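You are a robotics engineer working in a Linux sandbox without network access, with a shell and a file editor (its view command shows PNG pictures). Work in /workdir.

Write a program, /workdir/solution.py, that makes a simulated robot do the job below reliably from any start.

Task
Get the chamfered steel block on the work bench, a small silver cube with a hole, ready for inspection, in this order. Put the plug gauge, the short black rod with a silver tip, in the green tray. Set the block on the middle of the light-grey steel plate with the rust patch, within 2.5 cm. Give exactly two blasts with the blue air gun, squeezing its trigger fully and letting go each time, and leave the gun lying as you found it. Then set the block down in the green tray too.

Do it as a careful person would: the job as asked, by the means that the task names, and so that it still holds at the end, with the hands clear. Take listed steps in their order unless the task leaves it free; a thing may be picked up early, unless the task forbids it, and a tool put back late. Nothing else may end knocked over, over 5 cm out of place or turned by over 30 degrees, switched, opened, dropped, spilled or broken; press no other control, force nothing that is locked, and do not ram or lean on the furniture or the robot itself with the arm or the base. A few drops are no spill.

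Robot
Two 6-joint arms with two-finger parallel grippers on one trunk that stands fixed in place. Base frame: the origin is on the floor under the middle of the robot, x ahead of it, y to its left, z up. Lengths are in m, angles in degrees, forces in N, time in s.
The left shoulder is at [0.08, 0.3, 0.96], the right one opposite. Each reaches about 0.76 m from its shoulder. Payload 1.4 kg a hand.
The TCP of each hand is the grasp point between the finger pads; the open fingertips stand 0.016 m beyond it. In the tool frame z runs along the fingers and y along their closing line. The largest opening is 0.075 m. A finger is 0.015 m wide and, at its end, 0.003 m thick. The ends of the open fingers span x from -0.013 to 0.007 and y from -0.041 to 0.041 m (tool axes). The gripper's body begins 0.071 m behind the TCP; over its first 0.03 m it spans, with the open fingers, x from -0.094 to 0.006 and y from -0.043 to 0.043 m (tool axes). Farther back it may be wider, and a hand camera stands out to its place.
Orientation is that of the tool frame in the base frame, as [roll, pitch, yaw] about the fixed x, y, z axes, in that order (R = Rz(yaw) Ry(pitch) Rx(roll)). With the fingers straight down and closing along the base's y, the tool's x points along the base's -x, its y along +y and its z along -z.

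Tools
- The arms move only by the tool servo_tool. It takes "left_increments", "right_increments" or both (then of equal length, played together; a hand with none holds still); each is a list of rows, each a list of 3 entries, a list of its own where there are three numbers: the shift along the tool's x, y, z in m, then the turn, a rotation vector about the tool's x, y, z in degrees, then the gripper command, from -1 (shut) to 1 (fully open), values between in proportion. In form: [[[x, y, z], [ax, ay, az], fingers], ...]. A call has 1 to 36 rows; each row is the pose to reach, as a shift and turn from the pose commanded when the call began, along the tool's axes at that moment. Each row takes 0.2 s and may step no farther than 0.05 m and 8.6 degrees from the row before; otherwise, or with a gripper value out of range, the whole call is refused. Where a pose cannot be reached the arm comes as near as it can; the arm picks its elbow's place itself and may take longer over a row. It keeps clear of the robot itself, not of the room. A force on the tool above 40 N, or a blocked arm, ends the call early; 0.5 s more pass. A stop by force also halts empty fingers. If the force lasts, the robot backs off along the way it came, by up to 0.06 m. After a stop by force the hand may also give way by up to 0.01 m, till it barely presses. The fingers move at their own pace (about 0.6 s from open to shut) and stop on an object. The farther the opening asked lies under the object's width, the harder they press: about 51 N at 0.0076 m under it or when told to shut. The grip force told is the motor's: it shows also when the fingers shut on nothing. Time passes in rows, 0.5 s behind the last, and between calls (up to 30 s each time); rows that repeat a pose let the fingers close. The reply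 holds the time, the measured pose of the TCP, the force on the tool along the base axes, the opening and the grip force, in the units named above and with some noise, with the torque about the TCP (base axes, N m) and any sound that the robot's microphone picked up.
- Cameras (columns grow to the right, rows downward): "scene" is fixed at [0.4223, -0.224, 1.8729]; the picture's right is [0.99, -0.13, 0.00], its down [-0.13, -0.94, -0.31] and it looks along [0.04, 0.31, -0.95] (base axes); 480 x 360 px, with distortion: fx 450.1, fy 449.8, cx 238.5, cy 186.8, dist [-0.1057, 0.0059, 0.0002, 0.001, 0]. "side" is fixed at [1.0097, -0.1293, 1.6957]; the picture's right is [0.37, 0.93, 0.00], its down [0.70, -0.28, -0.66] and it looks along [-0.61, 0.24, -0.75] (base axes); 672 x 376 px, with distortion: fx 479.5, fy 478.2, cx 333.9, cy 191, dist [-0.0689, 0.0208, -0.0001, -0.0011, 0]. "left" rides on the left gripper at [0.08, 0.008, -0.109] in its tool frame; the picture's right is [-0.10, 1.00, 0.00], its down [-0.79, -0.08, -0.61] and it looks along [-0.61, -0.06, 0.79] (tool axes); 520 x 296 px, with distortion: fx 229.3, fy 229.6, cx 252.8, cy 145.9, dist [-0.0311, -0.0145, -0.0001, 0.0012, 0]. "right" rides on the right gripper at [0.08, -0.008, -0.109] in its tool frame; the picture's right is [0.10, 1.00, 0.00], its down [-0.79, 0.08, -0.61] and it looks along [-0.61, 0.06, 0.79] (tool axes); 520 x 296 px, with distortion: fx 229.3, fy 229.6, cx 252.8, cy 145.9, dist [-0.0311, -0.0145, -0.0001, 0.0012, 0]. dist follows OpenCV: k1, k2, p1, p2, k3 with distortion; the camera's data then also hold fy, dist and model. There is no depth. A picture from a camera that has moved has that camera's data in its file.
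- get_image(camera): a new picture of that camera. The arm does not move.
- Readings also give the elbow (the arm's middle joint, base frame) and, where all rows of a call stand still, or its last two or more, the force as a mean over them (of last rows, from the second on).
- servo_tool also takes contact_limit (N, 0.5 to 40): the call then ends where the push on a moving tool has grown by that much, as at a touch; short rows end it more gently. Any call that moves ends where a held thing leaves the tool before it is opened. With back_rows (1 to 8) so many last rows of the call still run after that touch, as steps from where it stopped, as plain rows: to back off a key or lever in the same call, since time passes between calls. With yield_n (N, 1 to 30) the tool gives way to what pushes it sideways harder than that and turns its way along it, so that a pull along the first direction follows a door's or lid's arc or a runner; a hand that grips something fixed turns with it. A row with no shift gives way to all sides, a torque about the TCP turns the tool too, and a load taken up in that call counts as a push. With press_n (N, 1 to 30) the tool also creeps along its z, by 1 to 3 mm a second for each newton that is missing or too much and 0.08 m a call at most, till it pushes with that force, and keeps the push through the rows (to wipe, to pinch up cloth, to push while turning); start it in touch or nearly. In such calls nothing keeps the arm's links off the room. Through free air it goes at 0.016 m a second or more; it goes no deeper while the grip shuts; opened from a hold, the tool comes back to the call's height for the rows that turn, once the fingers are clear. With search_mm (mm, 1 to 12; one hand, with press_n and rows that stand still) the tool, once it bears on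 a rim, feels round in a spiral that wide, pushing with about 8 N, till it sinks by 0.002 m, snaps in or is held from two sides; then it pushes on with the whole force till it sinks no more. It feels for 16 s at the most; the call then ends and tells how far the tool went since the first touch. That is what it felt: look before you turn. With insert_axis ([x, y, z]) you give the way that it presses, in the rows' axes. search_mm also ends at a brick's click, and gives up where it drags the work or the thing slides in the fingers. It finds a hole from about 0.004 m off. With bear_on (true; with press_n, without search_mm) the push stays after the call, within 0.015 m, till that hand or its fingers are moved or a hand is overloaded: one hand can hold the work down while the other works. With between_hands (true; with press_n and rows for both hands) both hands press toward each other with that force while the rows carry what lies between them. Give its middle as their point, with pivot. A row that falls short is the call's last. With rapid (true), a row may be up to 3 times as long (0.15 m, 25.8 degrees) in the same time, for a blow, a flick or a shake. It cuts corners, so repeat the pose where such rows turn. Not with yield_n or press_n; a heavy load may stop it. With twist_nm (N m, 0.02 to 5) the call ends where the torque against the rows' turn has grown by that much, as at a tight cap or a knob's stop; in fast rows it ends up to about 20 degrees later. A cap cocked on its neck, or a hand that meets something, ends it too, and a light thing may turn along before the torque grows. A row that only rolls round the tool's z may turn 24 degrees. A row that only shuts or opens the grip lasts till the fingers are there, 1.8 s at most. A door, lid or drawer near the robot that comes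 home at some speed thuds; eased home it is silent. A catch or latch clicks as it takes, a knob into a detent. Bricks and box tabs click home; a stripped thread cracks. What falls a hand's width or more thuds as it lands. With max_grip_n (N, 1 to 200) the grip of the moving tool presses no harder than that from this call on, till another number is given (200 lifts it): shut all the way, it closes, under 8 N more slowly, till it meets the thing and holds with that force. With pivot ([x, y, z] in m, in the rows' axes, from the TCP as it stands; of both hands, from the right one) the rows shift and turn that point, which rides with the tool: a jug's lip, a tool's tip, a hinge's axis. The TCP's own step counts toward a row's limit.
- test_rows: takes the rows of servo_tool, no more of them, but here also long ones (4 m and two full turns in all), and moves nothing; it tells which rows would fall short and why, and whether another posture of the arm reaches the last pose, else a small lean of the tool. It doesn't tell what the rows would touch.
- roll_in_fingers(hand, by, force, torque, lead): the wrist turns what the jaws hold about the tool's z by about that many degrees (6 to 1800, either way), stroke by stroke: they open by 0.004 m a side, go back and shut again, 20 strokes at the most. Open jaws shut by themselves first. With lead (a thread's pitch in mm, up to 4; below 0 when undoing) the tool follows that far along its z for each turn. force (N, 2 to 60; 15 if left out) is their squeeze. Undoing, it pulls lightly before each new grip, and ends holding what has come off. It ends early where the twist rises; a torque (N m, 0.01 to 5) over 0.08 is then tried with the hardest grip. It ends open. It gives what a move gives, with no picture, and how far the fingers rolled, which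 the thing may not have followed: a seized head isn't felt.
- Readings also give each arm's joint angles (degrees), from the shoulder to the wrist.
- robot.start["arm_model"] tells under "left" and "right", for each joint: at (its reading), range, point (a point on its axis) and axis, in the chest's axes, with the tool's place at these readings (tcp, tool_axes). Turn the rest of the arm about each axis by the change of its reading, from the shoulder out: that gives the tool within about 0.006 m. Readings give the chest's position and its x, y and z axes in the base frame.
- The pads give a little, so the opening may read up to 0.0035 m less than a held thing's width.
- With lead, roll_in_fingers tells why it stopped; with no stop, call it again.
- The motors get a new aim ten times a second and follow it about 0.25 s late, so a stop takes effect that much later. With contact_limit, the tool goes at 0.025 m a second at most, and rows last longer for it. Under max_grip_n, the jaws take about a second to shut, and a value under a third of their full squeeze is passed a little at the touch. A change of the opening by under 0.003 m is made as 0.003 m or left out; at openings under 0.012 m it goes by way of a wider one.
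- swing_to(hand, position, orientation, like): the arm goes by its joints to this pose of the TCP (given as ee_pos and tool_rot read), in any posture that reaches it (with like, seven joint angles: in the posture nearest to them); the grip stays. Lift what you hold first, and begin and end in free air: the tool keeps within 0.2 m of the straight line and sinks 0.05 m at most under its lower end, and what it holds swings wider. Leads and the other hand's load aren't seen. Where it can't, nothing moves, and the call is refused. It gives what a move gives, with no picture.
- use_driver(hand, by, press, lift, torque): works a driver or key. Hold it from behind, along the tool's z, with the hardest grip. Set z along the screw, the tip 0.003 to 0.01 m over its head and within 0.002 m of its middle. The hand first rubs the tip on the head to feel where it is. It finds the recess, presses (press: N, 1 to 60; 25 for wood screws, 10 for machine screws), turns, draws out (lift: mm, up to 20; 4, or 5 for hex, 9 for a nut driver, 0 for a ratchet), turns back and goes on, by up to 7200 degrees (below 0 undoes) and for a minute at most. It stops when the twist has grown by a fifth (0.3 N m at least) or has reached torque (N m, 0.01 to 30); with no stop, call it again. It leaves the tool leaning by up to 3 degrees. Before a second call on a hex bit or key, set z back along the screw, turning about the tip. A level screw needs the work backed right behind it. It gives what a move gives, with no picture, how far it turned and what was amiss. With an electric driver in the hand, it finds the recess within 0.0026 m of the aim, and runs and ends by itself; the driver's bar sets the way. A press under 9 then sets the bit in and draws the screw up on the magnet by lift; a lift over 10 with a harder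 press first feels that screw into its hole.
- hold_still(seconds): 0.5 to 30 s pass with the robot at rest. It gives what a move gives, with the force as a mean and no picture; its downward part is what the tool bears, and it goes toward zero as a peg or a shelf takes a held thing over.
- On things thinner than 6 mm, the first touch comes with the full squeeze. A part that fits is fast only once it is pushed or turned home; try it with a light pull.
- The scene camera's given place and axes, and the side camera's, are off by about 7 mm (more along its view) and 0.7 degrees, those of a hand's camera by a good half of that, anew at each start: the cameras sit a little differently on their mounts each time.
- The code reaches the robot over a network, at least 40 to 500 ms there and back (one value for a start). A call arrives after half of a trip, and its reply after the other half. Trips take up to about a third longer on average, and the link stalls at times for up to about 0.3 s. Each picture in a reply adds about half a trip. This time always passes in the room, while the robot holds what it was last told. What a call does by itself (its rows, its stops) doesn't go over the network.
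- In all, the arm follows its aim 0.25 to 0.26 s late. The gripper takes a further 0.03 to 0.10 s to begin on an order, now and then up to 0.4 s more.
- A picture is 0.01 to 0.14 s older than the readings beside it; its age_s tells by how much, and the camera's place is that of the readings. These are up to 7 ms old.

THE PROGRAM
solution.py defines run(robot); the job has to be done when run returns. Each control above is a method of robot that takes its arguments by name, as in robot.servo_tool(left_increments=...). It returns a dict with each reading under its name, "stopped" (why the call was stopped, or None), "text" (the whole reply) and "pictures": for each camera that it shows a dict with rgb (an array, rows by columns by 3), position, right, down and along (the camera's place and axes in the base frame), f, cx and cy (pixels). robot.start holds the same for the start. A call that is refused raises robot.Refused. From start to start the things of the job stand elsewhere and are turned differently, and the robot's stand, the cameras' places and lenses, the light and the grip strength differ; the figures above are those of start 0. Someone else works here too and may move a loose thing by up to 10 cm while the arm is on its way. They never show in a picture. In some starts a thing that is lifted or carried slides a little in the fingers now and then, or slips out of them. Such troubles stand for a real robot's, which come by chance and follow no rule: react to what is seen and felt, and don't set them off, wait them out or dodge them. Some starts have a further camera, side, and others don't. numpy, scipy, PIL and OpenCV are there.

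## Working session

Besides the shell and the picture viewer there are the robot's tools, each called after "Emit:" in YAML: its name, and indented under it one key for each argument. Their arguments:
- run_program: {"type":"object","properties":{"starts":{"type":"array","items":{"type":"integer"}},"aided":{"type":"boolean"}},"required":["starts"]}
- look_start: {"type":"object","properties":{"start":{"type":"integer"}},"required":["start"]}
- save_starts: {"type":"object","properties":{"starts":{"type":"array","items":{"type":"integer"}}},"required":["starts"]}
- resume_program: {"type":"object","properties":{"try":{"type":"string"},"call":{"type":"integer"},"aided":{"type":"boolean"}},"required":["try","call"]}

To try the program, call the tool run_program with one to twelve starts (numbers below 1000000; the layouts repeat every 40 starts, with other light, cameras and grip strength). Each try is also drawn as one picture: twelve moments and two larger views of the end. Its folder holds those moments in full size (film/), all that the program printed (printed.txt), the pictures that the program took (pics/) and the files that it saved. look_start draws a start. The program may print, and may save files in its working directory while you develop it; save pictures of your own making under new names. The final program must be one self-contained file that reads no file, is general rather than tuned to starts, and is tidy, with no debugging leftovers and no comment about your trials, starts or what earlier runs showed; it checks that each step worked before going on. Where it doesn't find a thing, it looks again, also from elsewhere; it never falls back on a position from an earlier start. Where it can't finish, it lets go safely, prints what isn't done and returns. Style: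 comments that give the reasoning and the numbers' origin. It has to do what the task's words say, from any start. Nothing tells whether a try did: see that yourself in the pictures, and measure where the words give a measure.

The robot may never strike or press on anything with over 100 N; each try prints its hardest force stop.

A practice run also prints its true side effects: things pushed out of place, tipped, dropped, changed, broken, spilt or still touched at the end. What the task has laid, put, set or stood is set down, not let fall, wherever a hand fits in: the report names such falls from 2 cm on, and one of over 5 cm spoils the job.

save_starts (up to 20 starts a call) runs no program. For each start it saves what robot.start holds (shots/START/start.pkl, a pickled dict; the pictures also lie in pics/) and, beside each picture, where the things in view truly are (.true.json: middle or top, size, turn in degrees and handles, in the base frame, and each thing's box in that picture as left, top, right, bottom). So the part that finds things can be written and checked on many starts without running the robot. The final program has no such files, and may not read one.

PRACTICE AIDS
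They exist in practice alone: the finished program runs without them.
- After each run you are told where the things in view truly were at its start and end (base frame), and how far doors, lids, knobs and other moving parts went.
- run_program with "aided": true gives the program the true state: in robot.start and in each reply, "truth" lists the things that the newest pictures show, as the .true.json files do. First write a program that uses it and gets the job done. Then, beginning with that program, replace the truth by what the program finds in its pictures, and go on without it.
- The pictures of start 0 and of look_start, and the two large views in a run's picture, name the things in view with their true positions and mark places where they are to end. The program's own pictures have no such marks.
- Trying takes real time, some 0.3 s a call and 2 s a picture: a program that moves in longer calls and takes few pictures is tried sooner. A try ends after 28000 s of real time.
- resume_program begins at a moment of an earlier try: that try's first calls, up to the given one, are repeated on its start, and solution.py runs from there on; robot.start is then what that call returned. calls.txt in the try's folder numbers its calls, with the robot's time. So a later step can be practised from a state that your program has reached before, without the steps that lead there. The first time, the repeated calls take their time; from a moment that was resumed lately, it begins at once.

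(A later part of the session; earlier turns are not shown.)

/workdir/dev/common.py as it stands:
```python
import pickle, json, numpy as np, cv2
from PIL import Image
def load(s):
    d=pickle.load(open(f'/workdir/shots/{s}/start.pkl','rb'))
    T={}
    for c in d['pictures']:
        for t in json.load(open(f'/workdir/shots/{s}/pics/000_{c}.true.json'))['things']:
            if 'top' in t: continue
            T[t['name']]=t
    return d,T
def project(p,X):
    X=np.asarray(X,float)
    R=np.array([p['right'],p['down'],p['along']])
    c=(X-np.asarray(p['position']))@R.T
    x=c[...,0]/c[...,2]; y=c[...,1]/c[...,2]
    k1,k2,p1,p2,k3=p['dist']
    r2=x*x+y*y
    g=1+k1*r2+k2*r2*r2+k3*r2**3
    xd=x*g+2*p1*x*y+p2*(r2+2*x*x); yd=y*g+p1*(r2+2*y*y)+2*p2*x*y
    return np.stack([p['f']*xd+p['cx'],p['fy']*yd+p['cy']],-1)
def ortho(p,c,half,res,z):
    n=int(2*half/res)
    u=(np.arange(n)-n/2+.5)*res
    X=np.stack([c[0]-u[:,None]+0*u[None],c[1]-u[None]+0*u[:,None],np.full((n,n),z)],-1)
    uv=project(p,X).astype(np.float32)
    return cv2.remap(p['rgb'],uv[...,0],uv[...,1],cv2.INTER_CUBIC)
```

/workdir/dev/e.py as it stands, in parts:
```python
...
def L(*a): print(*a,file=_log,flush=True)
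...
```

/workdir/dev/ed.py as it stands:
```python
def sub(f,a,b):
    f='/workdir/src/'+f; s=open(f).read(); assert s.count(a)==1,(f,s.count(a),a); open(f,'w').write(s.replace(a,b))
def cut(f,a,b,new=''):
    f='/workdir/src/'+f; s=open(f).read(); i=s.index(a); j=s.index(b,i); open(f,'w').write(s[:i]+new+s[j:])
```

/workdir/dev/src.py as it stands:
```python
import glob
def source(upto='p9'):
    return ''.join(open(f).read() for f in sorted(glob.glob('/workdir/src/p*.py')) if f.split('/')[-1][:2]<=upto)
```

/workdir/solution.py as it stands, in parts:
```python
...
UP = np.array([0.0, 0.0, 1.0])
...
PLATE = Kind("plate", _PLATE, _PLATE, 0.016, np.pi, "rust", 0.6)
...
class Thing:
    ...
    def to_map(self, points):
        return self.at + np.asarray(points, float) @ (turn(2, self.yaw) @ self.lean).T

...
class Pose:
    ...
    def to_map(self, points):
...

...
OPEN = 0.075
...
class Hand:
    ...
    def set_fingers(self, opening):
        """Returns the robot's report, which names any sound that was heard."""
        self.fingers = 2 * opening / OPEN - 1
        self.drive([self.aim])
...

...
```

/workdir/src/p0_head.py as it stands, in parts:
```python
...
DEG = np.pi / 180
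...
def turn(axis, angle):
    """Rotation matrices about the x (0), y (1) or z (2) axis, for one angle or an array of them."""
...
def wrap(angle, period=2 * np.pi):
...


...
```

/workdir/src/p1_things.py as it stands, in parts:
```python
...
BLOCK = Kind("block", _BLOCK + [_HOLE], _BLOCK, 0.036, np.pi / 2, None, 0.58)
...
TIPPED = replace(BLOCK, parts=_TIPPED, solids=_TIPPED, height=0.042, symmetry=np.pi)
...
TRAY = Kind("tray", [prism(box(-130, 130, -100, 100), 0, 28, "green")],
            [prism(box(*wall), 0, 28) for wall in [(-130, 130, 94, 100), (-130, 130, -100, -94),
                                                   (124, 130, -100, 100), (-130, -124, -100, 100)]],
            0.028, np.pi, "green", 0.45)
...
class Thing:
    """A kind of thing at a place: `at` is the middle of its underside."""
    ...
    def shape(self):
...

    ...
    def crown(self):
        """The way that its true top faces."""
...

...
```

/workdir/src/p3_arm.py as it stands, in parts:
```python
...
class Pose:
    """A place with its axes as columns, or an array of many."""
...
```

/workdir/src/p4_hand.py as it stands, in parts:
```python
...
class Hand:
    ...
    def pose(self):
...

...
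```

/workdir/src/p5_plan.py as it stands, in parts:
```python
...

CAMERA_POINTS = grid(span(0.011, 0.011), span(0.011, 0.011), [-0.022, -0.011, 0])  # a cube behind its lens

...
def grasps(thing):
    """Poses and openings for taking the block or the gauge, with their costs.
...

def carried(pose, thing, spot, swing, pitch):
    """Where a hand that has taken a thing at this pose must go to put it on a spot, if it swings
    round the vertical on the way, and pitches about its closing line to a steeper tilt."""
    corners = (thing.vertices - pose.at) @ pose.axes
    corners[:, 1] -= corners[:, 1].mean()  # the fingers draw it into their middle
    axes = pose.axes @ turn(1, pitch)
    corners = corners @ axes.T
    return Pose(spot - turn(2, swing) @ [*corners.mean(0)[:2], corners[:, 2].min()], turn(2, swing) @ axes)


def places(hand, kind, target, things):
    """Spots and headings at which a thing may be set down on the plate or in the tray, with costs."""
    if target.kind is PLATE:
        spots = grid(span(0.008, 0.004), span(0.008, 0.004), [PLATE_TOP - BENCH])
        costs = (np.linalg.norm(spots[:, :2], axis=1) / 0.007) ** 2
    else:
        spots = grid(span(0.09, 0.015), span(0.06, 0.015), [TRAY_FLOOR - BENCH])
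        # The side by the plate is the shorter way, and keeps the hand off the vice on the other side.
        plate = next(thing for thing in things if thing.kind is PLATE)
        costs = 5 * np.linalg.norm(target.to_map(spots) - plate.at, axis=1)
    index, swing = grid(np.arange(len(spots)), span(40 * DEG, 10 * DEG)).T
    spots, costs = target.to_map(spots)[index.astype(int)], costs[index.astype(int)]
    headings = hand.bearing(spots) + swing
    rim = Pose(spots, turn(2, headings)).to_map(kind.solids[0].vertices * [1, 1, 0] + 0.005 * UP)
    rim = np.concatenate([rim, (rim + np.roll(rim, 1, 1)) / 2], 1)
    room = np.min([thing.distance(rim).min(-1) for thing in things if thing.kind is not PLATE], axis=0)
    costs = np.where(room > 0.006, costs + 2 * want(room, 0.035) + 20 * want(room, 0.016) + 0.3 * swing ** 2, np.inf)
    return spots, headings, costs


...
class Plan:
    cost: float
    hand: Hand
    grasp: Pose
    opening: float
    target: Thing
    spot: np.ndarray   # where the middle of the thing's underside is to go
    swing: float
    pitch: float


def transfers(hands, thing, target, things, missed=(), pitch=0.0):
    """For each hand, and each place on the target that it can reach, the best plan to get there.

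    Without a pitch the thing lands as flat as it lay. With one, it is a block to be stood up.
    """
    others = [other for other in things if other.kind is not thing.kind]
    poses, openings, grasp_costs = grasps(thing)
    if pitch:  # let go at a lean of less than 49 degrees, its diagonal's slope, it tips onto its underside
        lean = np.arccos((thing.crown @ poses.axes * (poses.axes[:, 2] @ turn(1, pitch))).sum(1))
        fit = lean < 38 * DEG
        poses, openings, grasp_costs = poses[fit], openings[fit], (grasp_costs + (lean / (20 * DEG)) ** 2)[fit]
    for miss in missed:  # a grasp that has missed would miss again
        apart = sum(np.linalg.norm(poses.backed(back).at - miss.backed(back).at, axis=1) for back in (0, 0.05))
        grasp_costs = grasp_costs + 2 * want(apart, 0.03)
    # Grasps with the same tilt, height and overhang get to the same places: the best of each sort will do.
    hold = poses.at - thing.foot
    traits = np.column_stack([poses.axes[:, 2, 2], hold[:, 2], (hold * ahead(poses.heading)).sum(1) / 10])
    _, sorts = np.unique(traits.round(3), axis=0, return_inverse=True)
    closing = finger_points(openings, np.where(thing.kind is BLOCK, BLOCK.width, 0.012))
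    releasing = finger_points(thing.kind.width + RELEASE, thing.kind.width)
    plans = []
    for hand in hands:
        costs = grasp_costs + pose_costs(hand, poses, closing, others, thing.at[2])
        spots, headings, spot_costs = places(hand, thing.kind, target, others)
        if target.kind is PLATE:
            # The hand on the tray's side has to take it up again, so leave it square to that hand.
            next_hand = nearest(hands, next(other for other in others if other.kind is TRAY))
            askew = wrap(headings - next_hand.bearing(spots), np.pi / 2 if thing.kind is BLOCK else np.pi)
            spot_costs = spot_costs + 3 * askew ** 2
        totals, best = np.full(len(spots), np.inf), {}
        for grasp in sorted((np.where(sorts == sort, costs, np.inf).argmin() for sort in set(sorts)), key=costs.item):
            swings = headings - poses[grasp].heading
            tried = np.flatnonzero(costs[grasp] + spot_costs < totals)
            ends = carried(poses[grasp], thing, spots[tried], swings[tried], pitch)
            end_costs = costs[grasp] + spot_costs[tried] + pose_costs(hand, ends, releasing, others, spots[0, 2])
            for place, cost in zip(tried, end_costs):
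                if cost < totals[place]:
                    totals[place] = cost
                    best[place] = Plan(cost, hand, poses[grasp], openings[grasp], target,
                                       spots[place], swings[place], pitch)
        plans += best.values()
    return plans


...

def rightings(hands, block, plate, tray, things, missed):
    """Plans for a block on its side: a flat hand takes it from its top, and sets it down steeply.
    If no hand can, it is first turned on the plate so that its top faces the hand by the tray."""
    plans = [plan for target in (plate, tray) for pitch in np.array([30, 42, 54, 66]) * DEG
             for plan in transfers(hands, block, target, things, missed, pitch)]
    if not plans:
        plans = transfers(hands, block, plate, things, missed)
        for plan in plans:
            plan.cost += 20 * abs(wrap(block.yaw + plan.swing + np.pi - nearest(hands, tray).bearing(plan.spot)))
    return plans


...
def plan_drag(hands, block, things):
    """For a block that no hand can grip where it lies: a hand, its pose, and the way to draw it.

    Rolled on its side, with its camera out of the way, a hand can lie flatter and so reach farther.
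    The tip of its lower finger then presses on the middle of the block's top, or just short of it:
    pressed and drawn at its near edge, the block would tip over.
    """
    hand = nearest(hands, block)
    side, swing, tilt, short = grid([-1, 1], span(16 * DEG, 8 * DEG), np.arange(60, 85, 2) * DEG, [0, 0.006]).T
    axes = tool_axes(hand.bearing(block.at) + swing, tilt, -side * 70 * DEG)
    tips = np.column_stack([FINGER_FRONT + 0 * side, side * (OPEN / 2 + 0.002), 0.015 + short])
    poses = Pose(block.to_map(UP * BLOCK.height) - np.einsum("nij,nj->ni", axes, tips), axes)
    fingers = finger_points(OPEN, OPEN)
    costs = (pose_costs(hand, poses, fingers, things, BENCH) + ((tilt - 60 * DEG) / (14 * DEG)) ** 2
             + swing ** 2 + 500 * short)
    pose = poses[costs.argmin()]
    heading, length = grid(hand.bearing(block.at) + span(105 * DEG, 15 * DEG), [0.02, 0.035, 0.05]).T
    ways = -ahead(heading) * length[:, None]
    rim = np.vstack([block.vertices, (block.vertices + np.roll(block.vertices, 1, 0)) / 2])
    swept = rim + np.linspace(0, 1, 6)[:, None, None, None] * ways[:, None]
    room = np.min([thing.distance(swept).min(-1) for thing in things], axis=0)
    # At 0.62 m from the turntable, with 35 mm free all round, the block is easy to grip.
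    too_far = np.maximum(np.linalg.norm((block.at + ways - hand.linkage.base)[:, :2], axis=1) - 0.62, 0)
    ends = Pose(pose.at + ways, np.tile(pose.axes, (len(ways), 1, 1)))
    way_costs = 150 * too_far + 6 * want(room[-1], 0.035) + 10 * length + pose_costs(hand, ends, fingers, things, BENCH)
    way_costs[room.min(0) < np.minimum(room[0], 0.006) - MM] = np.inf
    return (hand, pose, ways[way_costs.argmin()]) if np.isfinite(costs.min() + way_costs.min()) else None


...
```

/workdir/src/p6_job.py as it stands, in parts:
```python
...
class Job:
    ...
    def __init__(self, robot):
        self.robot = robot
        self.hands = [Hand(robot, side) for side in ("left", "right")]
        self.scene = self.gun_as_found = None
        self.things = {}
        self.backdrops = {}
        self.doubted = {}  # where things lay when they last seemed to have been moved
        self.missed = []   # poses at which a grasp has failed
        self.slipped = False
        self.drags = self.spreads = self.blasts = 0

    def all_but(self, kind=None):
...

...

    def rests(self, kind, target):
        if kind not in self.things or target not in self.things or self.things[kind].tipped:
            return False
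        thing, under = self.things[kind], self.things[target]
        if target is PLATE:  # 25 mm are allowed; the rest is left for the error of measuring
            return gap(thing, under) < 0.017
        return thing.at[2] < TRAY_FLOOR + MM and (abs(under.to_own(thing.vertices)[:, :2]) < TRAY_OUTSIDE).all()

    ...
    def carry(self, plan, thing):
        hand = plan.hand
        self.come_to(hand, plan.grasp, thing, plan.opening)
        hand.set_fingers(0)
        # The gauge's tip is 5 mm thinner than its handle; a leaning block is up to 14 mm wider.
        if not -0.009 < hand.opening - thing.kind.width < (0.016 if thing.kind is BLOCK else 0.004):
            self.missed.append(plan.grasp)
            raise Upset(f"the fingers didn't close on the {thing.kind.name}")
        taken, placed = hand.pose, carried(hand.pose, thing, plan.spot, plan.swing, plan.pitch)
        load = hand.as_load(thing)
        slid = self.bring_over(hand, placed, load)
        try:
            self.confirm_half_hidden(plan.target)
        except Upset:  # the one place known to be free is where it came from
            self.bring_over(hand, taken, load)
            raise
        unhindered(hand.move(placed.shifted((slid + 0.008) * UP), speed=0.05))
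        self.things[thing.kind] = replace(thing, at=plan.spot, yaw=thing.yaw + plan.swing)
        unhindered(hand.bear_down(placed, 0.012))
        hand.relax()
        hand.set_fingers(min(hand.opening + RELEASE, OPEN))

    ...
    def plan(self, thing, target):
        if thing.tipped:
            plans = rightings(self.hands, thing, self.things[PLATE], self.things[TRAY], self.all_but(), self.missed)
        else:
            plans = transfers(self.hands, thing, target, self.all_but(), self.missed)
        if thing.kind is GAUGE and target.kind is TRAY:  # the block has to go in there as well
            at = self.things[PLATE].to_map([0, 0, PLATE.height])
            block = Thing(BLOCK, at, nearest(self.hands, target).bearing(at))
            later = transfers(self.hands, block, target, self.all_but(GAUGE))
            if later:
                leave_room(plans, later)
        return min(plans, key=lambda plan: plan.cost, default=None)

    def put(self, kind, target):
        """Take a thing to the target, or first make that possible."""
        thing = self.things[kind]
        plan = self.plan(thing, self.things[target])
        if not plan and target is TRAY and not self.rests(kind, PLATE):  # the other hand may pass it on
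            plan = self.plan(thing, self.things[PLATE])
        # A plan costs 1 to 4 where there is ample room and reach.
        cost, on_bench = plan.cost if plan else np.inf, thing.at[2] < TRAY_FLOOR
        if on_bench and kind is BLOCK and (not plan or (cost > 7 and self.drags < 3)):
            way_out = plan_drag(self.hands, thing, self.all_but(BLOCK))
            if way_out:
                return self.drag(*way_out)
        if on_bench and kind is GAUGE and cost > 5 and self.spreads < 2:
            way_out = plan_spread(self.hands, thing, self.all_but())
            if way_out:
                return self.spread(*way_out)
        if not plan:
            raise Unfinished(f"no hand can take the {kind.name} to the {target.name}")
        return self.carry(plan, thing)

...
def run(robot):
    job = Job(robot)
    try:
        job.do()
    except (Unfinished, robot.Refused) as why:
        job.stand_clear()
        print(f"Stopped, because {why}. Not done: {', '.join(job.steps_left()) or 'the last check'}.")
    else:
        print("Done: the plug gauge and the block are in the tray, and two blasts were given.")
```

View /workdir/dev/sheet0.png

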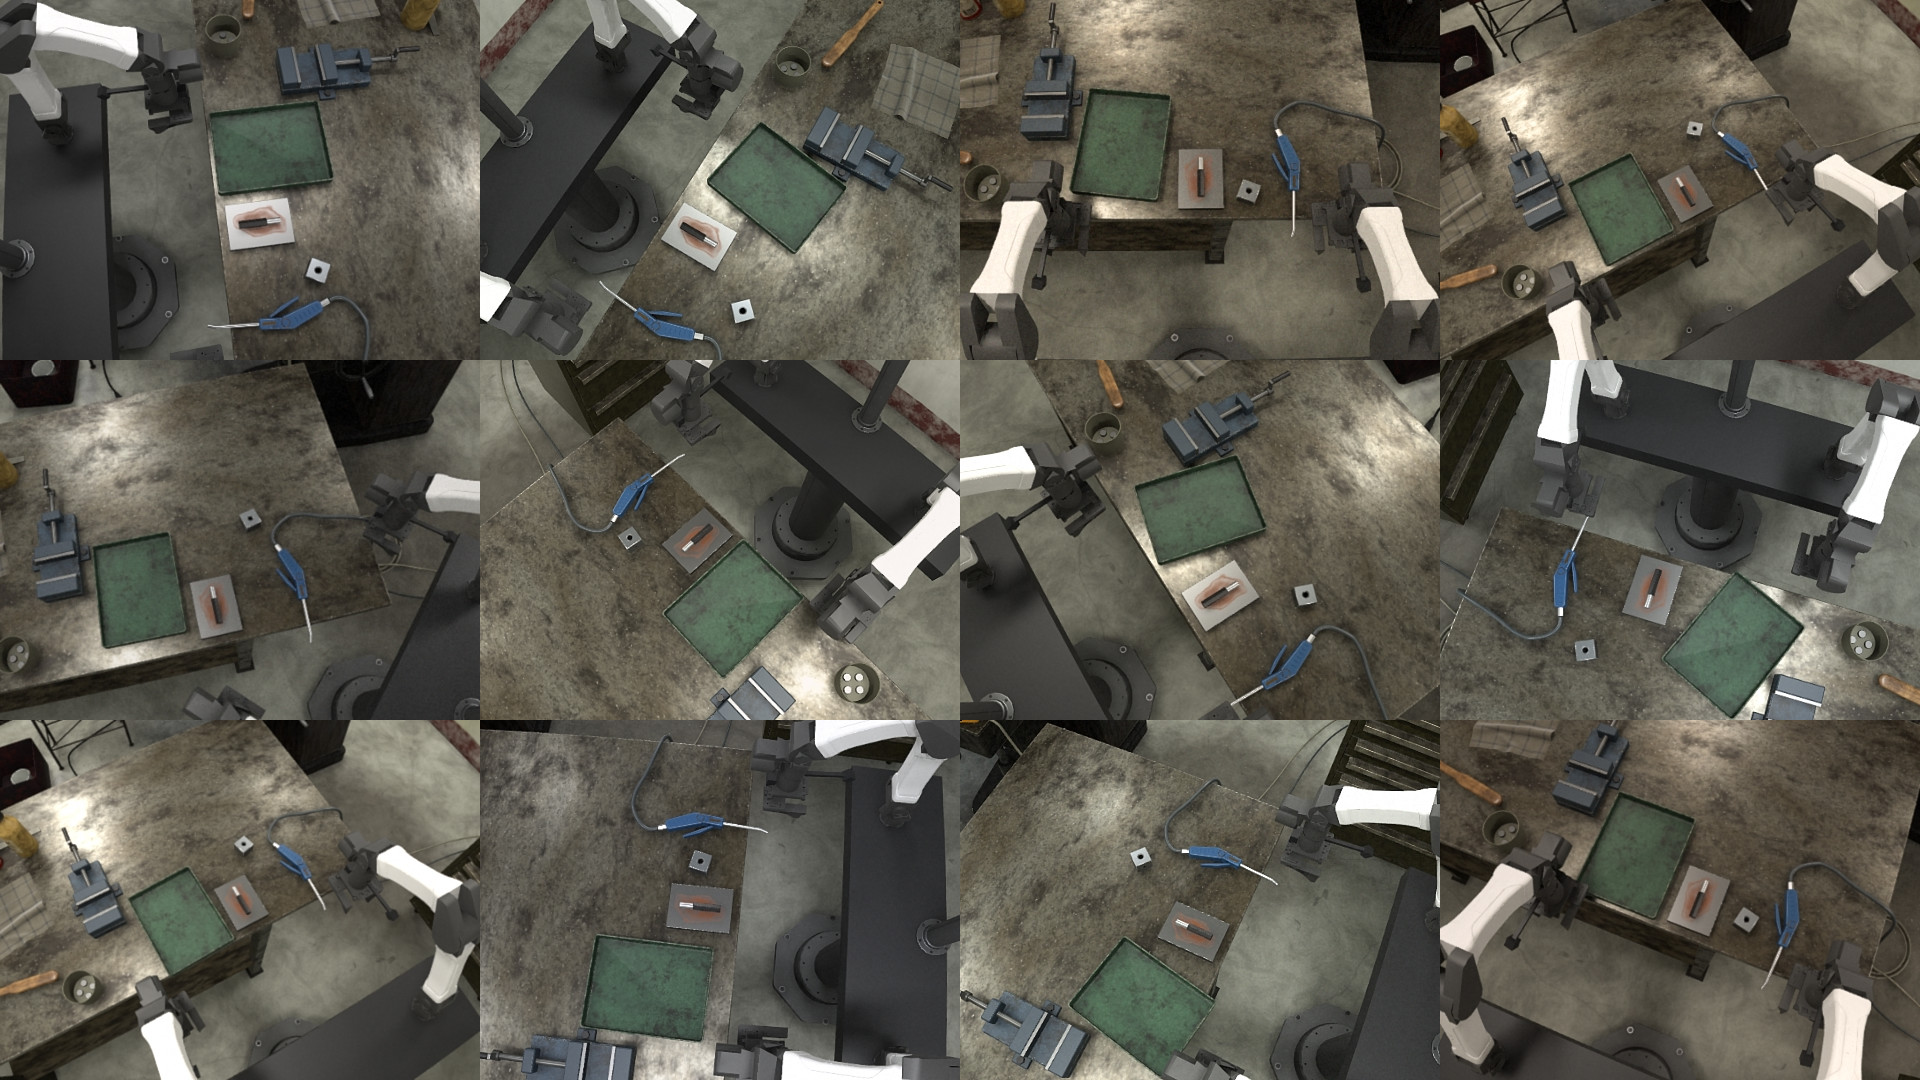

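```bash
cd /workdir/dev; cat t_right.py; cat log.py; cat rim.py; cat rep.py; cat build.py
```

```text
"""offline: sequences of plans for fallen blocks"""
import sys,pickle,time
from multiprocessing import Pool
from src import source
exec(source('p9'))
from common import load
N={'steel plate':(PLATE,90),'green tray':(TRAY,0),'air blow gun':(GUN,-2),'plug gauge':(GAUGE,180),'chamfered steel block':(BLOCK,0)}
class Rb: pass
def seq(j,b):
    o=[]
    for _ in range(5):
        j.things[BLOCK]=b; p=j.plan(b,j.things[TRAY])
        if not p: return ' '.join(o+['NONE'])
        t=np.arccos(-p.grasp.axes[2,2])/DEG
        if p.pitch:
            c=p.grasp.axes@turn(1,p.pitch)@p.grasp.axes.T@b.crown
            return ' '.join(o+[f"{p.hand.side[0]}>{p.target.kind.name[0]} c{p.cost:.0f} {t:.0f}-{p.pitch/DEG:.0f} r{np.arccos(c[2])/DEG:.0f}"])
        o.append(f"({p.hand.side[0]}{wrap(p.swing)/DEG:.0f})")
        b=Thing(BLOCK,p.spot,p.grasp.heading+p.swing+np.round((b.yaw-p.grasp.heading)/(np.pi/2))*np.pi/2,tipped=True)
    return ' '.join(o+['LOOP'])
def one(a):
    d,f,ths=a; s=int(d.split('start')[-1])%40
    st,T=load(s); rb=Rb(); rb.start=st; j=Job(rb); K={k.name:k for k in Job.KINDS}
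    j.things={K[n]:Thing(K[n],at,yaw,lean,tp) for n,at,yaw,lean,tp in ths}
    b=j.things[BLOCK]; t0=time.time(); r=seq(j,b)
    return f"{s}/{f} T{np.arccos(b.crown[2])/DEG:.0f} dir{wrap(b.yaw)/DEG:.0f} z{b.at[2]*1000:.0f}: {r} [{time.time()-t0:.0f}s]"
print('\n'.join(Pool(2).map(one,pickle.load(open('fallen.pkl','rb')))))


# ---- dev logging
np.set_printoptions(suppress=True,linewidth=200)
_log=open('log.txt','w')
def L(*a): print(*a,file=_log,flush=True)
def _st(h):
    p=h.pose
    return f"{h.side[0]} t{h.reply['t']:.1f} at {(p.at*1000).round(1)} tilt {np.arccos(-p.axes[2,2])/DEG:.1f} lead {((h.aim.at-h.read.at)*1000).round(0)} op {h.opening*1000:.1f} {h.reply.get('stopped') or ''}{' OUT' if 'out of reach' in h.reply.get('text','') else ''}"
def _wrap(cls,name,post):
    f=getattr(cls,name)
    def g(self,*a,**k):
        try: r=f(self,*a,**k)
        except (Upset,Unfinished) as e:
            L('!!',name,e); raise
        post(self,r,*a,**k); return r
    setattr(cls,name,g)
def _txt(h):
    t=h.reply['text']; m=re.findall(r'[^\n]*(?:sound|hear|hiss|thud|click)[^\n]*',t)
    return ' '.join(m)[:200]
_wrap(Hand,'move',lambda h,r,*p,**k:L('  move',_st(h),'err',((h.pose.at-p[-1].at)*1000).round(1),f'{h.pose.angle_to(p[-1])/DEG:.1f}'))
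_wrap(Hand,'drive',lambda h,r,*p,**k:_txt(h) and L('  SOUND',_txt(h)))
_wrap(Hand,'set_fingers',lambda h,r,o:L(' fingers',o,_st(h),h.reply[h.side+'_grip_force'],_txt(h)))
_wrap(Hand,'bear_down',lambda h,r,p,d:L(' down',_st(h),'dz %.1f'%((h.pose.at[2]-p.at[2])*1000)))
_look=Hand.look
def _l(h,*a,**k):
    b=h.pose; r=_look(h,*a,**k); L(' look',r[1],((h.pose.at-b.at)*1000).round(1),h.mount_shift*1000); return r
Hand.look=_l
def _th(t): return f"{t.kind.name} {(t.at*1000).round(0)} {t.yaw/DEG:.0f} s{t.score:.2f}"+(f" lean{np.arccos(t.lean[2,2])/DEG:.0f}" if t.lean[2,2]<.999 else "")
_wrap(Job,'survey',lambda j,r:L('SURVEY',' | '.join(_th(t) for t in j.things.values())))
_bf=best_fit
def best_fit(view,thing,reach,*a):
    f=_bf(view,thing,reach,*a)
    if reach>.01: L(' fit',thing.kind.name,((f.at-thing.at)*1000).round(1),f'{(f.yaw-thing.yaw)/DEG:.0f} s{f.score:.2f}')
    return f
_pt=Job.plan
def _plan(j,thing,target):
    p=_pt(j,thing,target)
    L(' ERR',[(h.errors/np.array([DEG]*6+[MM]*3)).round(1).tolist() for h in j.hands])
    L('PLAN',thing.kind.name,target.kind.name,p and f"{p.hand.side} cost {p.cost:.1f} tilt {np.arccos(-p.grasp.axes[2,2])/DEG:.0f} grasp {((p.grasp.at-thing.at)*1000).round(0)} spot {(target.to_own(p.spot)*1000).round(0)} swing {wrap(p.swing)/DEG:.0f} open {p.opening*1000:.0f}")
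    return p
Job.plan=_plan
_pd=plan_drag
def plan_drag(*a):
    p=_pd(*a); L('DRAG',p and f"{p[0].side} tilt {np.arccos(-p[1].axes[2,2])/DEG:.0f} xz {p[1].axes[:,0].round(2)} way {(p[2]*1000).round(0)}"); return p
_ps=plan_squeeze
def plan_squeeze(hands,gun,*a):
    p=_ps(hands,gun,*a); L('GUN',p and f"{p[0].side} tilt {np.arccos(-p[1].axes[2,2])/DEG:.0f} head {wrap(np.arctan2(p[1].axes[1,2],p[1].axes[0,2])-gun.yaw)/DEG:.0f}"); return p
_sp=plan_spread
def plan_spread(hands,gauge,*a):
    p=_sp(hands,gauge,*a); L('SPREAD',p and f"{p[0].side} tilt {np.arccos(-p[1].axes[2,2])/DEG:.0f} at {((p[1].at-gauge.at)*1000).round()}"); return p
_fd=Job.find
def _find(j,v,k,**kw):
    f=_fd(j,v,k,**kw)
    if v is not j.scene or kw: L(' FIND',k.name,f and _th(f),'gap %.0f'%(gap(f,j.things[k])*1000) if f and k in j.things else '')
    return f
Job.find=_find
_rf=Job.confirm_from_above
def _cfa(j,t):
    import builtins
    global refine
    r0=refine
    def r1(v,t):
        f=r0(v,t); L(' above',t.kind.name,f'{f.score/t.score:.2f} gap {gap(f,t)*1000:.0f}'); return f
    refine=r1
    try: _rf(j,t)
    finally: refine=r0
Job.confirm_from_above=_cfa
for _n_ in ('put','blow'): _wrap(Job,_n_,lambda *a,**k:None)
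_sl_=Hand.slide
def _slide(h,load):
    r=_sl_(h,load); L(f' slide {r*1000:.0f} under {(h.pose.at[2]+(load.vertices@h.pose.axes[2]).min())*1000:.0f}'); return r
Hand.slide=_slide
_dr_=Hand.drive
def _drive(h,aims,**k):
    t0=h.reply['t']; r=_dr_(h,aims,**k)
    if aims and h.fingers==-1:
        dj=(h.linkage.inverse(aims[-1])[0]-h.linkage.inverse(h.read)[0])/DEG
        L('   jl',dj.round(1),'bend %.0f'%(h.linkage.inverse(h.read)[0][2]/DEG),'rows',len(aims),'dt %.1f'%(h.reply['t']-t0),'F',np.round(h.reply[h.side+'_wrist_force']),r or '')
    return r
Hand.drive=_drive

# ---- practice harness: let the block fall near the tray's rim, again and again
import pickle
_bo=Job.bring_over; _S=dict(n=0,want=False,rng=None,pics=0)
def _bring(j,hand,goal,load):
    tray=j.things[TRAY]
    if not (_S['want'] and load.kind is BLOCK and j.rests(BLOCK,PLATE)): return _bo(j,hand,goal,load)
    _S['want']=False; _S['n']+=1; rng=_S['rng']
    hold=-(load.vertices@goal.axes[2]).min(); height=carrying_height(hand,goal,hold,j.all_but(BLOCK))
    hand.rise(hand.pose.at_height(height),step=0.014)
    off=rng.uniform(-.016,.004); st=hand.pose
    us=np.linspace(0,1,200); ins=np.array([(TRAY_OUTSIDE-.003-abs(tray.to_own(st.towards(goal,u).to_map([load.vertices.mean(0)])[0])[:2])).min() for u in us])
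    u=us[np.argmax(ins>off)]; p=st.towards(goal,u).at_height(height)
    hand.move(p); hand.settle(p,within=.005,tries=2)
    c=hand.pose.to_map([load.vertices.mean(0)])[0]
    L('DROP',_S['n'],'inside %.0f'%((TRAY_OUTSIDE-.003-abs(tray.to_own(c)[:2])).min()*1000),'yaw %.0f'%(wrap(hand.pose.heading-tray.yaw,np.pi/2)/DEG))
    hand.set_fingers(min(hand.opening+.008,OPEN)); hand.fingers=-1; hand.opening=0
    raise Upset('practice drop')
Job.bring_over=_bring
_svw=Job.scene_view
def _scene_view(j):
    r=j.robot.get_image(camera='scene'); v=View(r['pictures']['scene'])
    for h in j.hands:
        for so in h.solids(): v.cover(v.clear,so,1)
    if all(h.pose.at[0]<.4 for h in j.hands):
        _S['pics']+=1
        tr=[t for t in r.get('truth',[]) if 'centre' in t and t['name'] in('plug gauge','chamfered steel block','steel plate','green tray','air blow gun')]
        pickle.dump(dict(pic=r['pictures']['scene'],truth=tr,drop=_S['n'],things={k.name:(t.at,t.yaw,t.score) for k,t in j.things.items()}),open(f"scene{_S['pics']:02d}.pkl",'wb'))
        L('TRUTH',[{k:v for k,v in t.items() if k not in('name','box')} for t in tr if t['name'][-5:]=='block'])
    return v
Job.scene_view=_scene_view
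def _steps(j):
    if _S['rng'] is None: _S['rng']=np.random.default_rng()
    if BLOCK not in j.things: return {'lost':None}
    if not j.rests(GAUGE,TRAY): return {'g':partial(j.put,GAUGE,TRAY)}
    if j.rests(BLOCK,TRAY) or not _S.get('go'):
        if _S['n']>=DROPS: return {}
        _S['go']=False
        if not j.rests(BLOCK,PLATE): return {'p':partial(j.put,BLOCK,PLATE)}
        _S['go']=_S['want']=True
    return {'t':partial(j.put,BLOCK,TRAY)}
Job.steps_left=_steps
DROPS=2
"""short digest of runs: python3 rep.py first [last]"""
import sys,glob,re
a=int(sys.argv[1]); b=int(sys.argv[2]) if len(sys.argv)>2 else 9999
for d in sorted(glob.glob('/workdir/runs/*_start*'),key=lambda d:int(d.split('/')[-1].split('_')[0])):
    n=int(d.split('/')[-1].split('_')[0])
    if not a<=n<=b: continue
    try: Ls=open(d+'/log.txt').read().splitlines()
    except OSError: print(d,'no log'); continue
    o=[]; gun=[]
    for i,l in enumerate(Ls):
        l=l.strip()
        if l.startswith('PLAN'):
            if l.startswith('PLAN block tray') and Ls[i+1].startswith('PLAN plug'): continue
            m=re.match(r'PLAN (\w+).* (\w+) (left|right) cost (\S+) tilt (\d+)',l)
            o.append(f'[{m[1][0]}>{m[2][0]} {m[3][0]} c{m[4]} t{m[5]}]' if m else '[NONE]')
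        elif l.startswith(('DRAG','GUN','SPREAD')): o.append('['+l+']')
        elif l.startswith('!!'): o.append(l[:90])
        elif l.startswith('above'): o.append('ab'+l.split()[-3]+'/'+l.split()[-1])
        elif l.startswith('FIND'): o.append('F'+(re.search(r' s(\d\.\d+)',l)[1]+'/'+l.split()[-1] if 'None' not in l else 'none'))
        elif l.startswith('look False'): o.append('LOOKFAIL')
        elif l.startswith('fit'): o.append(re.search(r's(\d\.\d+)',l)[1])
        elif l.startswith('fingers 0 '): o.append('op'+re.search(r'op (\S+)',l)[1])
        elif l.startswith('slide'): o.append(l.split()[1]+'^'+l.split()[3][1:])
        elif l.startswith('down'): o.append('dz'+l.split('dz ')[1])
        elif l.startswith('SOUND'): o.append('<'+l[13:30]+'>')
        elif l.startswith('SURVEY'):
            m=re.search(r'air gun \[(.*?)\] (\S+)',l); gun.append(m[2])
    print(d.split('/')[-1],' '.join(o),'gunyaw',gun[:1],gun[-1:])
import sys
from src import source
open('/workdir/solution.py','w').write(source(sys.argv[2] if len(sys.argv)>2 else 'p4')+open(sys.argv[1]).read() if len(sys.argv)>1 else source())
```

```bash
cd /workdir/dev; cp -r ../src src_bak6; PYTHONPATH=. python3 - <<'E'
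from ed import *
from common import load
st,T=load(0); print(st['arm_model']['left']['range'])
import inspect,ed; print(inspect.getsource(ed))
E
cat t_side.py | head -50
```

```text
"""replay the saved survey pictures of the rim-drop runs through the block search"""
import sys,glob,pickle,time
from multiprocessing import Pool
from src import source
exec(source('p9'))
def one(d):
    j=Job.__new__(Job); j.things={}; j.backdrops={}; j.slipped=True; o=[]; prev=None; up=[]; save=[]
    for f in sorted(glob.glob(d+'/scene*.pkl')):
        p=pickle.load(open(f,'rb')); v=j.scene=View(p['pic']); tb=[t for t in p['truth'] if t['name'].endswith('block')]
        v.cover(v.clear,grid([.1,.42],[.28,.6],[.9,1.3]),1); v.cover(v.clear,grid([.1,.42],[-.28,-.6],[.9,1.3]),1)
        tp=[t for t in p['truth'] if t['name'].endswith('plate')][0]
        for k in Job.KINDS:
            j.slipped=k in j.things
            if k is BLOCK and tb and k in j.backdrops:
                c=np.array(tb[0]['centre']); c[:2]+=off
                if prev is not None and np.linalg.norm(prev-c)<.003: continue
                prev=c; j.things[k]=replace(j.things[k],score=1.0); t=j.find(v,k)
                desc=lambda f:f"s{f.score:.2f} e{np.linalg.norm(f.vertices.mean(0)[:2]-c[:2])*1000:.0f} dz{(f.vertices.mean(0)-c)[2]*1000:.0f} {'T' if f.tipped else 'U'}{np.arccos(f.crown[2])/DEG:.0f} dir{np.arctan2(f.crown[1],f.crown[0])/DEG:.0f}"
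                if tb[0]['tilt']>5 or not t or t.crown[2]<.99: o.append(f"{d[-7:]} {f[-6:-4]} tilt {tb[0]['tilt']} y{c[1]*1000:.0f}: {t and desc(t)}")
                else: up.append(f"{t.score:.2f}")
                if t and t.tipped: save.append((d,f[-6:-4],[(kk.name,tt.at,tt.yaw,tt.lean,tt.tipped) for kk,tt in {**j.things,k:t}.items()]))
            else: t=j.find(v,k)
            if k is PLATE: off=t.at[:2]-tp['centre'][:2]
            if t:
                j.things[k]=t; j.backdrops.setdefault(k,Backdrop(v,t)).update(v,t)
    return o+['   upright '+' '.join(up)],save
R=Pool(2).map(one,sorted(sum((glob.glob(f'/workdir/runs/{a}*') for a in sys.argv[1:]),[])))
print('\n'.join(sum((r[0] for r in R),[]))); pickle.dump(sum((r[1] for r in R),[]),open('fallen.pkl','wb'))Traceback (most recent call last):
  File "<stdin>", line 2, in <module>
  File "/workdir/dev/common.py", line 1, in <module>
    import pickle, json, numpy as np, cv2
ModuleNotFoundError: No module named 'cv2'
```

```bash
cd /workdir/dev; python3 - <<'E'
from ed import *
from common import load
st,T=load(0); print(st['arm_model']['left']['range'])
cut('p5_plan.py','def carried(','def places(','''def carried(pose, thing, spot, swing, twist):
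    """Where a hand that has taken a thing at this pose must go to put it on a spot, if it swings
    round the vertical on the way, and turns in its own axes by `twist`."""
    corners = (thing.vertices - pose.at) @ pose.axes
    corners[:, 1] -= corners[:, 1].mean()  # the fingers draw it into their middle
    axes = pose.axes @ twist
    corners = corners @ axes.T
    return Pose(spot - turn(2, swing) @ [*corners.mean(0)[:2], corners[:, 2].min()], turn(2, swing) @ axes)


def lean_after(poses, block, twist):
    """How far from upright a block is after such a twist, by the steeper of its two slopes."""
    up = (poses.axes @ twist)[:, 2]  # in the tool's frame, whose y is square to the gripped faces
    along_crown = (up * (block.crown @ poses.axes))[:, ::2].sum(1)
    return np.arctan2(np.sqrt(np.maximum(up[:, 1] ** 2, 1 - up[:, 1] ** 2 - along_crown ** 2)), along_crown)


''')
sub('p5_plan.py','    pitch: float\n','    twist: np.ndarray\n')
cut('p5_plan.py','def transfers(','    for miss in missed','''def transfers(hands, thing, target, things, missed=(), twist=LEVEL):
    """For each hand, and each place on the target that it can reach, the best plan to get there.

    Without a twist the thing lands as flat as it lay. With one, it is a block to be stood up.
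    """
    others = [other for other in things if other.kind is not thing.kind]
    poses, openings, grasp_costs = grasps(thing)
    if twist is not LEVEL:
        # Let go at a lean of less than 49 degrees, its diagonal's slope, it tips onto its underside.
        lean = lean_after(poses, thing, twist)
        fit = lean < 38 * DEG
        poses, openings, grasp_costs = poses[fit], openings[fit], (grasp_costs + (lean / (20 * DEG)) ** 2)[fit]
''')
sub('p5_plan.py','swings[tried], pitch)','swings[tried], twist)')
sub('p5_plan.py','swings[place], pitch)','swings[place], twist)')
cut('p5_plan.py','def rightings(','    if not plans:','''def rightings(hands, block, plate, tray, things, missed):
    """Plans for a block on its side. A flat hand takes it from its top, and sets it down steeply;
    far out, where a hand can't be steep, rolling it over does the rest. If no hand can, the block
    is first turned on the plate so that its top faces the hand by the tray."""
    twists = [turn(1, pitch) @ turn(2, roll) for pitch, roll in TWISTS]
    plans = [plan for target in (plate, tray) for twist in twists
             for plan in transfers(hands, block, target, things, missed, twist)]
''')
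sub('p5_plan.py','CAMERA_POINTS = ','''LEVEL = np.eye(3)  # the twist of a hand that sets a thing down as it lay
TWISTS = np.array([(36, 0), (54, 0), (30, 85), (30, -85), (18, 100), (18, -100)]) * DEG

CAMERA_POINTS = ''')
sub('p6_job.py','plan.pitch','plan.twist')
E
cat > t_right.py <<'E'
"""offline: sequences of plans for fallen blocks"""
import sys,pickle,time
from multiprocessing import Pool
from src import source
exec(source('p9'))
from common import load
class Rb: pass
def seq(j,b):
    o=[]
    for _ in range(5):
        j.things[BLOCK]=b; p=j.plan(b,j.things[TRAY])
        if not p: return ' '.join(o+['NONE'])
        t=np.arccos(-p.grasp.axes[2,2])/DEG
        if p.twist is not LEVEL:
            e=Rotation.from_matrix(p.twist).as_euler('YZX',degrees=True)
            e=(np.arctan2(p.twist[0,2],p.twist[2,2])/DEG,np.arctan2(p.twist[1,0],p.twist[1,1])/DEG)
            return ' '.join(o+[f"{p.hand.side[0]}>{p.target.kind.name[0]} c{p.cost:.0f} {t:.0f}-{e[0]:.0f} r{e[1]:.0f} lean{lean_after(p.grasp[None],b,p.twist)[0]/DEG:.0f}"])
        o.append(f"({p.hand.side[0]}{wrap(p.swing)/DEG:.0f})")
        b=Thing(BLOCK,p.spot,p.grasp.heading+p.swing+np.round((b.yaw-p.grasp.heading)/(np.pi/2))*np.pi/2,tipped=True)
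    return ' '.join(o+['LOOP'])
def one(a):
    d,f,ths=a; s=int(d.split('start')[-1])%40
    st,T=load(s); rb=Rb(); rb.start=st; j=Job(rb); K={k.name:k for k in Job.KINDS}
    j.things={K[n]:Thing(K[n],at,yaw,lean,tp) for n,at,yaw,lean,tp in ths}
    b=j.things[BLOCK]; t0=time.time(); r=seq(j,b)
    return f"{s}/{f} T{np.arccos(b.crown[2])/DEG:.0f} dir{wrap(b.yaw)/DEG:.0f} z{b.at[2]*1000:.0f}: {r} [{time.time()-t0:.0f}s]"
print('\n'.join(Pool(2).map(one,pickle.load(open('fallen.pkl','rb')))))
E
time python3 t_right.py
```

```text
[[-148.0, 173.0], [-88.0, 118.0], [0.0, 0.0], [2.0, 175.0], [-88.0, 88.0], [2.0, 178.0], [-118.0, 118.0]]
0/04 T90 dir84 z904: l>p c5 48-18 r100 lean36 [3s]
13/07 T90 dir-88 z900: r>p c5 48-18 r100 lean36 [2s]
2/07 T90 dir78 z904: (l21) l>p c5 48-18 r100 lean37 [5s]
2/08 T90 dir59 z916: (l41) l>p c5 48-18 r100 lean37 [5s]
2/10 T51 dir93 z919: l>t c4 52-30 r-85 lean22 [9s]
2/15 T90 dir61 z904: (l38) l>p c5 48-18 r100 lean37 [5s]
26/07 T90 dir154 z904: l>p c4 48-18 r100 lean36 [6s]
26/08 T90 dir142 z916: l>p c4 48-18 r100 lean36 [7s]
26/13 T90 dir87 z904: l>p c6 48-18 r100 lean36 [3s]
9/17 T90 dir79 z904: l>p c6 48-18 r100 lean37 [1s]
0/04 T90 dir-32 z916: (r-63) r>p c4 48-18 r100 lean36 [4s]
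13/04 T90 dir-80 z900: r>p c6 48-18 r100 lean37 [2s]
2/09 T66 dir-121 z911: r>p c5 55-30 r-85 lean26 [4s]
2/12 T90 dir-157 z904: l>p c5 48-18 r100 lean36 [5s]
21/09 T53 dir-92 z912: r>p c9 58-30 r-85 lean28 [1s]
21/15 T90 dir98 z904: l>p c6 48-18 r100 lean36 [4s]
26/04 T59 dir-90 z909: r>p c2 44-30 r-85 lean16 [8s]
26/05 T90 dir-25 z904: (r-78) r>p c4 48-18 r100 lean36 [4s]
26/06 T90 dir-38 z916: (r-64) r>p c4 48-18 r100 lean36 [4s]
31/05 T63 dir-85 z910: (r-18) r>p c8 52-18 r-100 lean38 [2s]
31/08 T90 dir-9 z904: (l-68) (r-33) r>p c8 52-18 r-100 lean38 [3s]
31/11 T90 dir-32 z916: (r-71) r>p c8 52-18 r-100 lean38 [2s]
31/13 T90 dir-2 z911: (l86) l>t c8 58-30 r85 lean38 [2s]
real	0m47.276s
user	1m31.445s
sys	0m0.622s
```

```bash
cd /workdir/dev; python3 - <<'E'
from ed import *
sub('p5_plan.py','block.to_map(UP * BLOCK.height)','block.to_map(UP * block.shape.height)')
sub('p6_job.py','self.drags = self.spreads = self.blasts = 0','self.drags = self.spreads = self.rightings = self.blasts = 0')
sub('p6_job.py','''    def rests(self, kind, target):
        if kind not in self.things or target not in self.things or self.things[kind].tipped:
''','''    def to_stand_up(self, thing):
        """Two goes may be needed to turn a fallen block, and one to right it. After six it is left so."""
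        return thing.tipped and self.rightings < 6

    def rests(self, kind, target):
        if kind not in self.things or target not in self.things or self.to_stand_up(self.things[kind]):
''')
sub('p6_job.py','''        if thing.tipped:
            plans = rightings(self.hands, thing, self.things[PLATE], self.things[TRAY], self.all_but(), self.missed)
        else:
            plans = transfers(self.hands, thing, target, self.all_but(), self.missed)
''','''        plans = []
        if self.to_stand_up(thing):
            self.rightings += 1
            plans = rightings(self.hands, thing, self.things[PLATE], self.things[TRAY], self.all_but(), self.missed)
        plans = plans or transfers(self.hands, thing, target, self.all_but(), self.missed)
''')
sub('p6_job.py','(not plan or (cost > 7 and self.drags < 3))','(not plan or (cost > 7 and self.drags < 3 and not thing.tipped))')
sub('p6_job.py','''two blasts were given.")''','''two blasts were given.")
        if job.things[BLOCK].tipped:
            print("Not done: the block has fallen on its side and couldn't be stood up again.")''')
s=open('log.py').read()
s=s.replace('''if t.lean[2,2]<.999 else "")''','''if t.lean[2,2]<.999 else "")+(" TIPPED" if t.tipped else "")''')
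s=s.replace('''    L(' ERR',''','''    if thing.tipped and p: L('RIGHT',f"{p.hand.side[0]}>{p.target.kind.name[0]} T{np.arccos(thing.crown[2])/DEG:.0f} dir{wrap(thing.yaw)/DEG:.0f}",f"turn{wrap(p.swing)/DEG:.0f}" if p.twist is LEVEL else f"p{np.arctan2(p.twist[0,2],p.twist[2,2])/DEG:.0f} r{np.arctan2(p.twist[1,0],p.twist[1,1])/DEG:.0f} lean{lean_after(p.grasp[None],thing,p.twist)[0]/DEG:.0f}")
    L(' ERR',''')
open('log.py','w').write(s)
s=open('rim.py').read()
s=s.replace("hand.set_fingers(min(hand.opening+.008,OPEN)); hand.fingers=-1; hand.opening=0","hand.set_fingers(min(hand.opening+.008,OPEN)); j.slipped=True; j.rightings=0")
s=s.replace("off=rng.uniform(-.016,.004)","off=rng.uniform(-.012,.006)")
open('rim.py','w').write(s)
s=open('gap.py').read(); print([l for l in s.splitlines() if 'carried' in l])
E
cat > rr.py <<'E'
"""digest of rim runs"""
import sys,glob,re
for d in sorted(glob.glob(f'/workdir/runs/{sys.argv[1]}*')):
    o=[]
    for l in open(d+'/log.txt'):
        l=l.strip()
        if l.startswith('DROP'): o.append('\n   '+l)
        elif l.startswith('TRUTH') and o:
            m=re.search(r"'tilt': (\S+?)[,}]",l); o.append('true'+(m[1] if m else '?'))
        elif l.startswith('SURVEY') and o:
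            b=l.split('block')[-1]; o.append('seen'+('T' if 'TIPPED' in b else 'U')+(re.search(r'lean\d+',b)[0] if 'lean' in b else '')+re.search(r' s(\d\.\d+)',b)[0])
        elif l.startswith('RIGHT'): o.append('['+l[6:]+']')
        elif l.startswith('PLAN block') and o: o.append('c'+(re.search(r'cost (\S+)',l)[1]+' t'+re.search(r'tilt (\S+)',l)[1] if 'cost' in l else 'NONE'))
        elif l.startswith('!!') and 'practice' not in l and o: o.append(l[:80])
        elif l.startswith('DRAG') and o: o.append('DRAG')
    print(d.split('/')[-1],' '.join(o))
E
cat log.py rim.py > e.py; python3 build.py e.py p9; python3 -c "import ast;ast.parse(open('/workdir/solution.py').read())"
```

```text
['    p=carried(taken,thing,spot,wrap(yaw-head,np.pi))']
```

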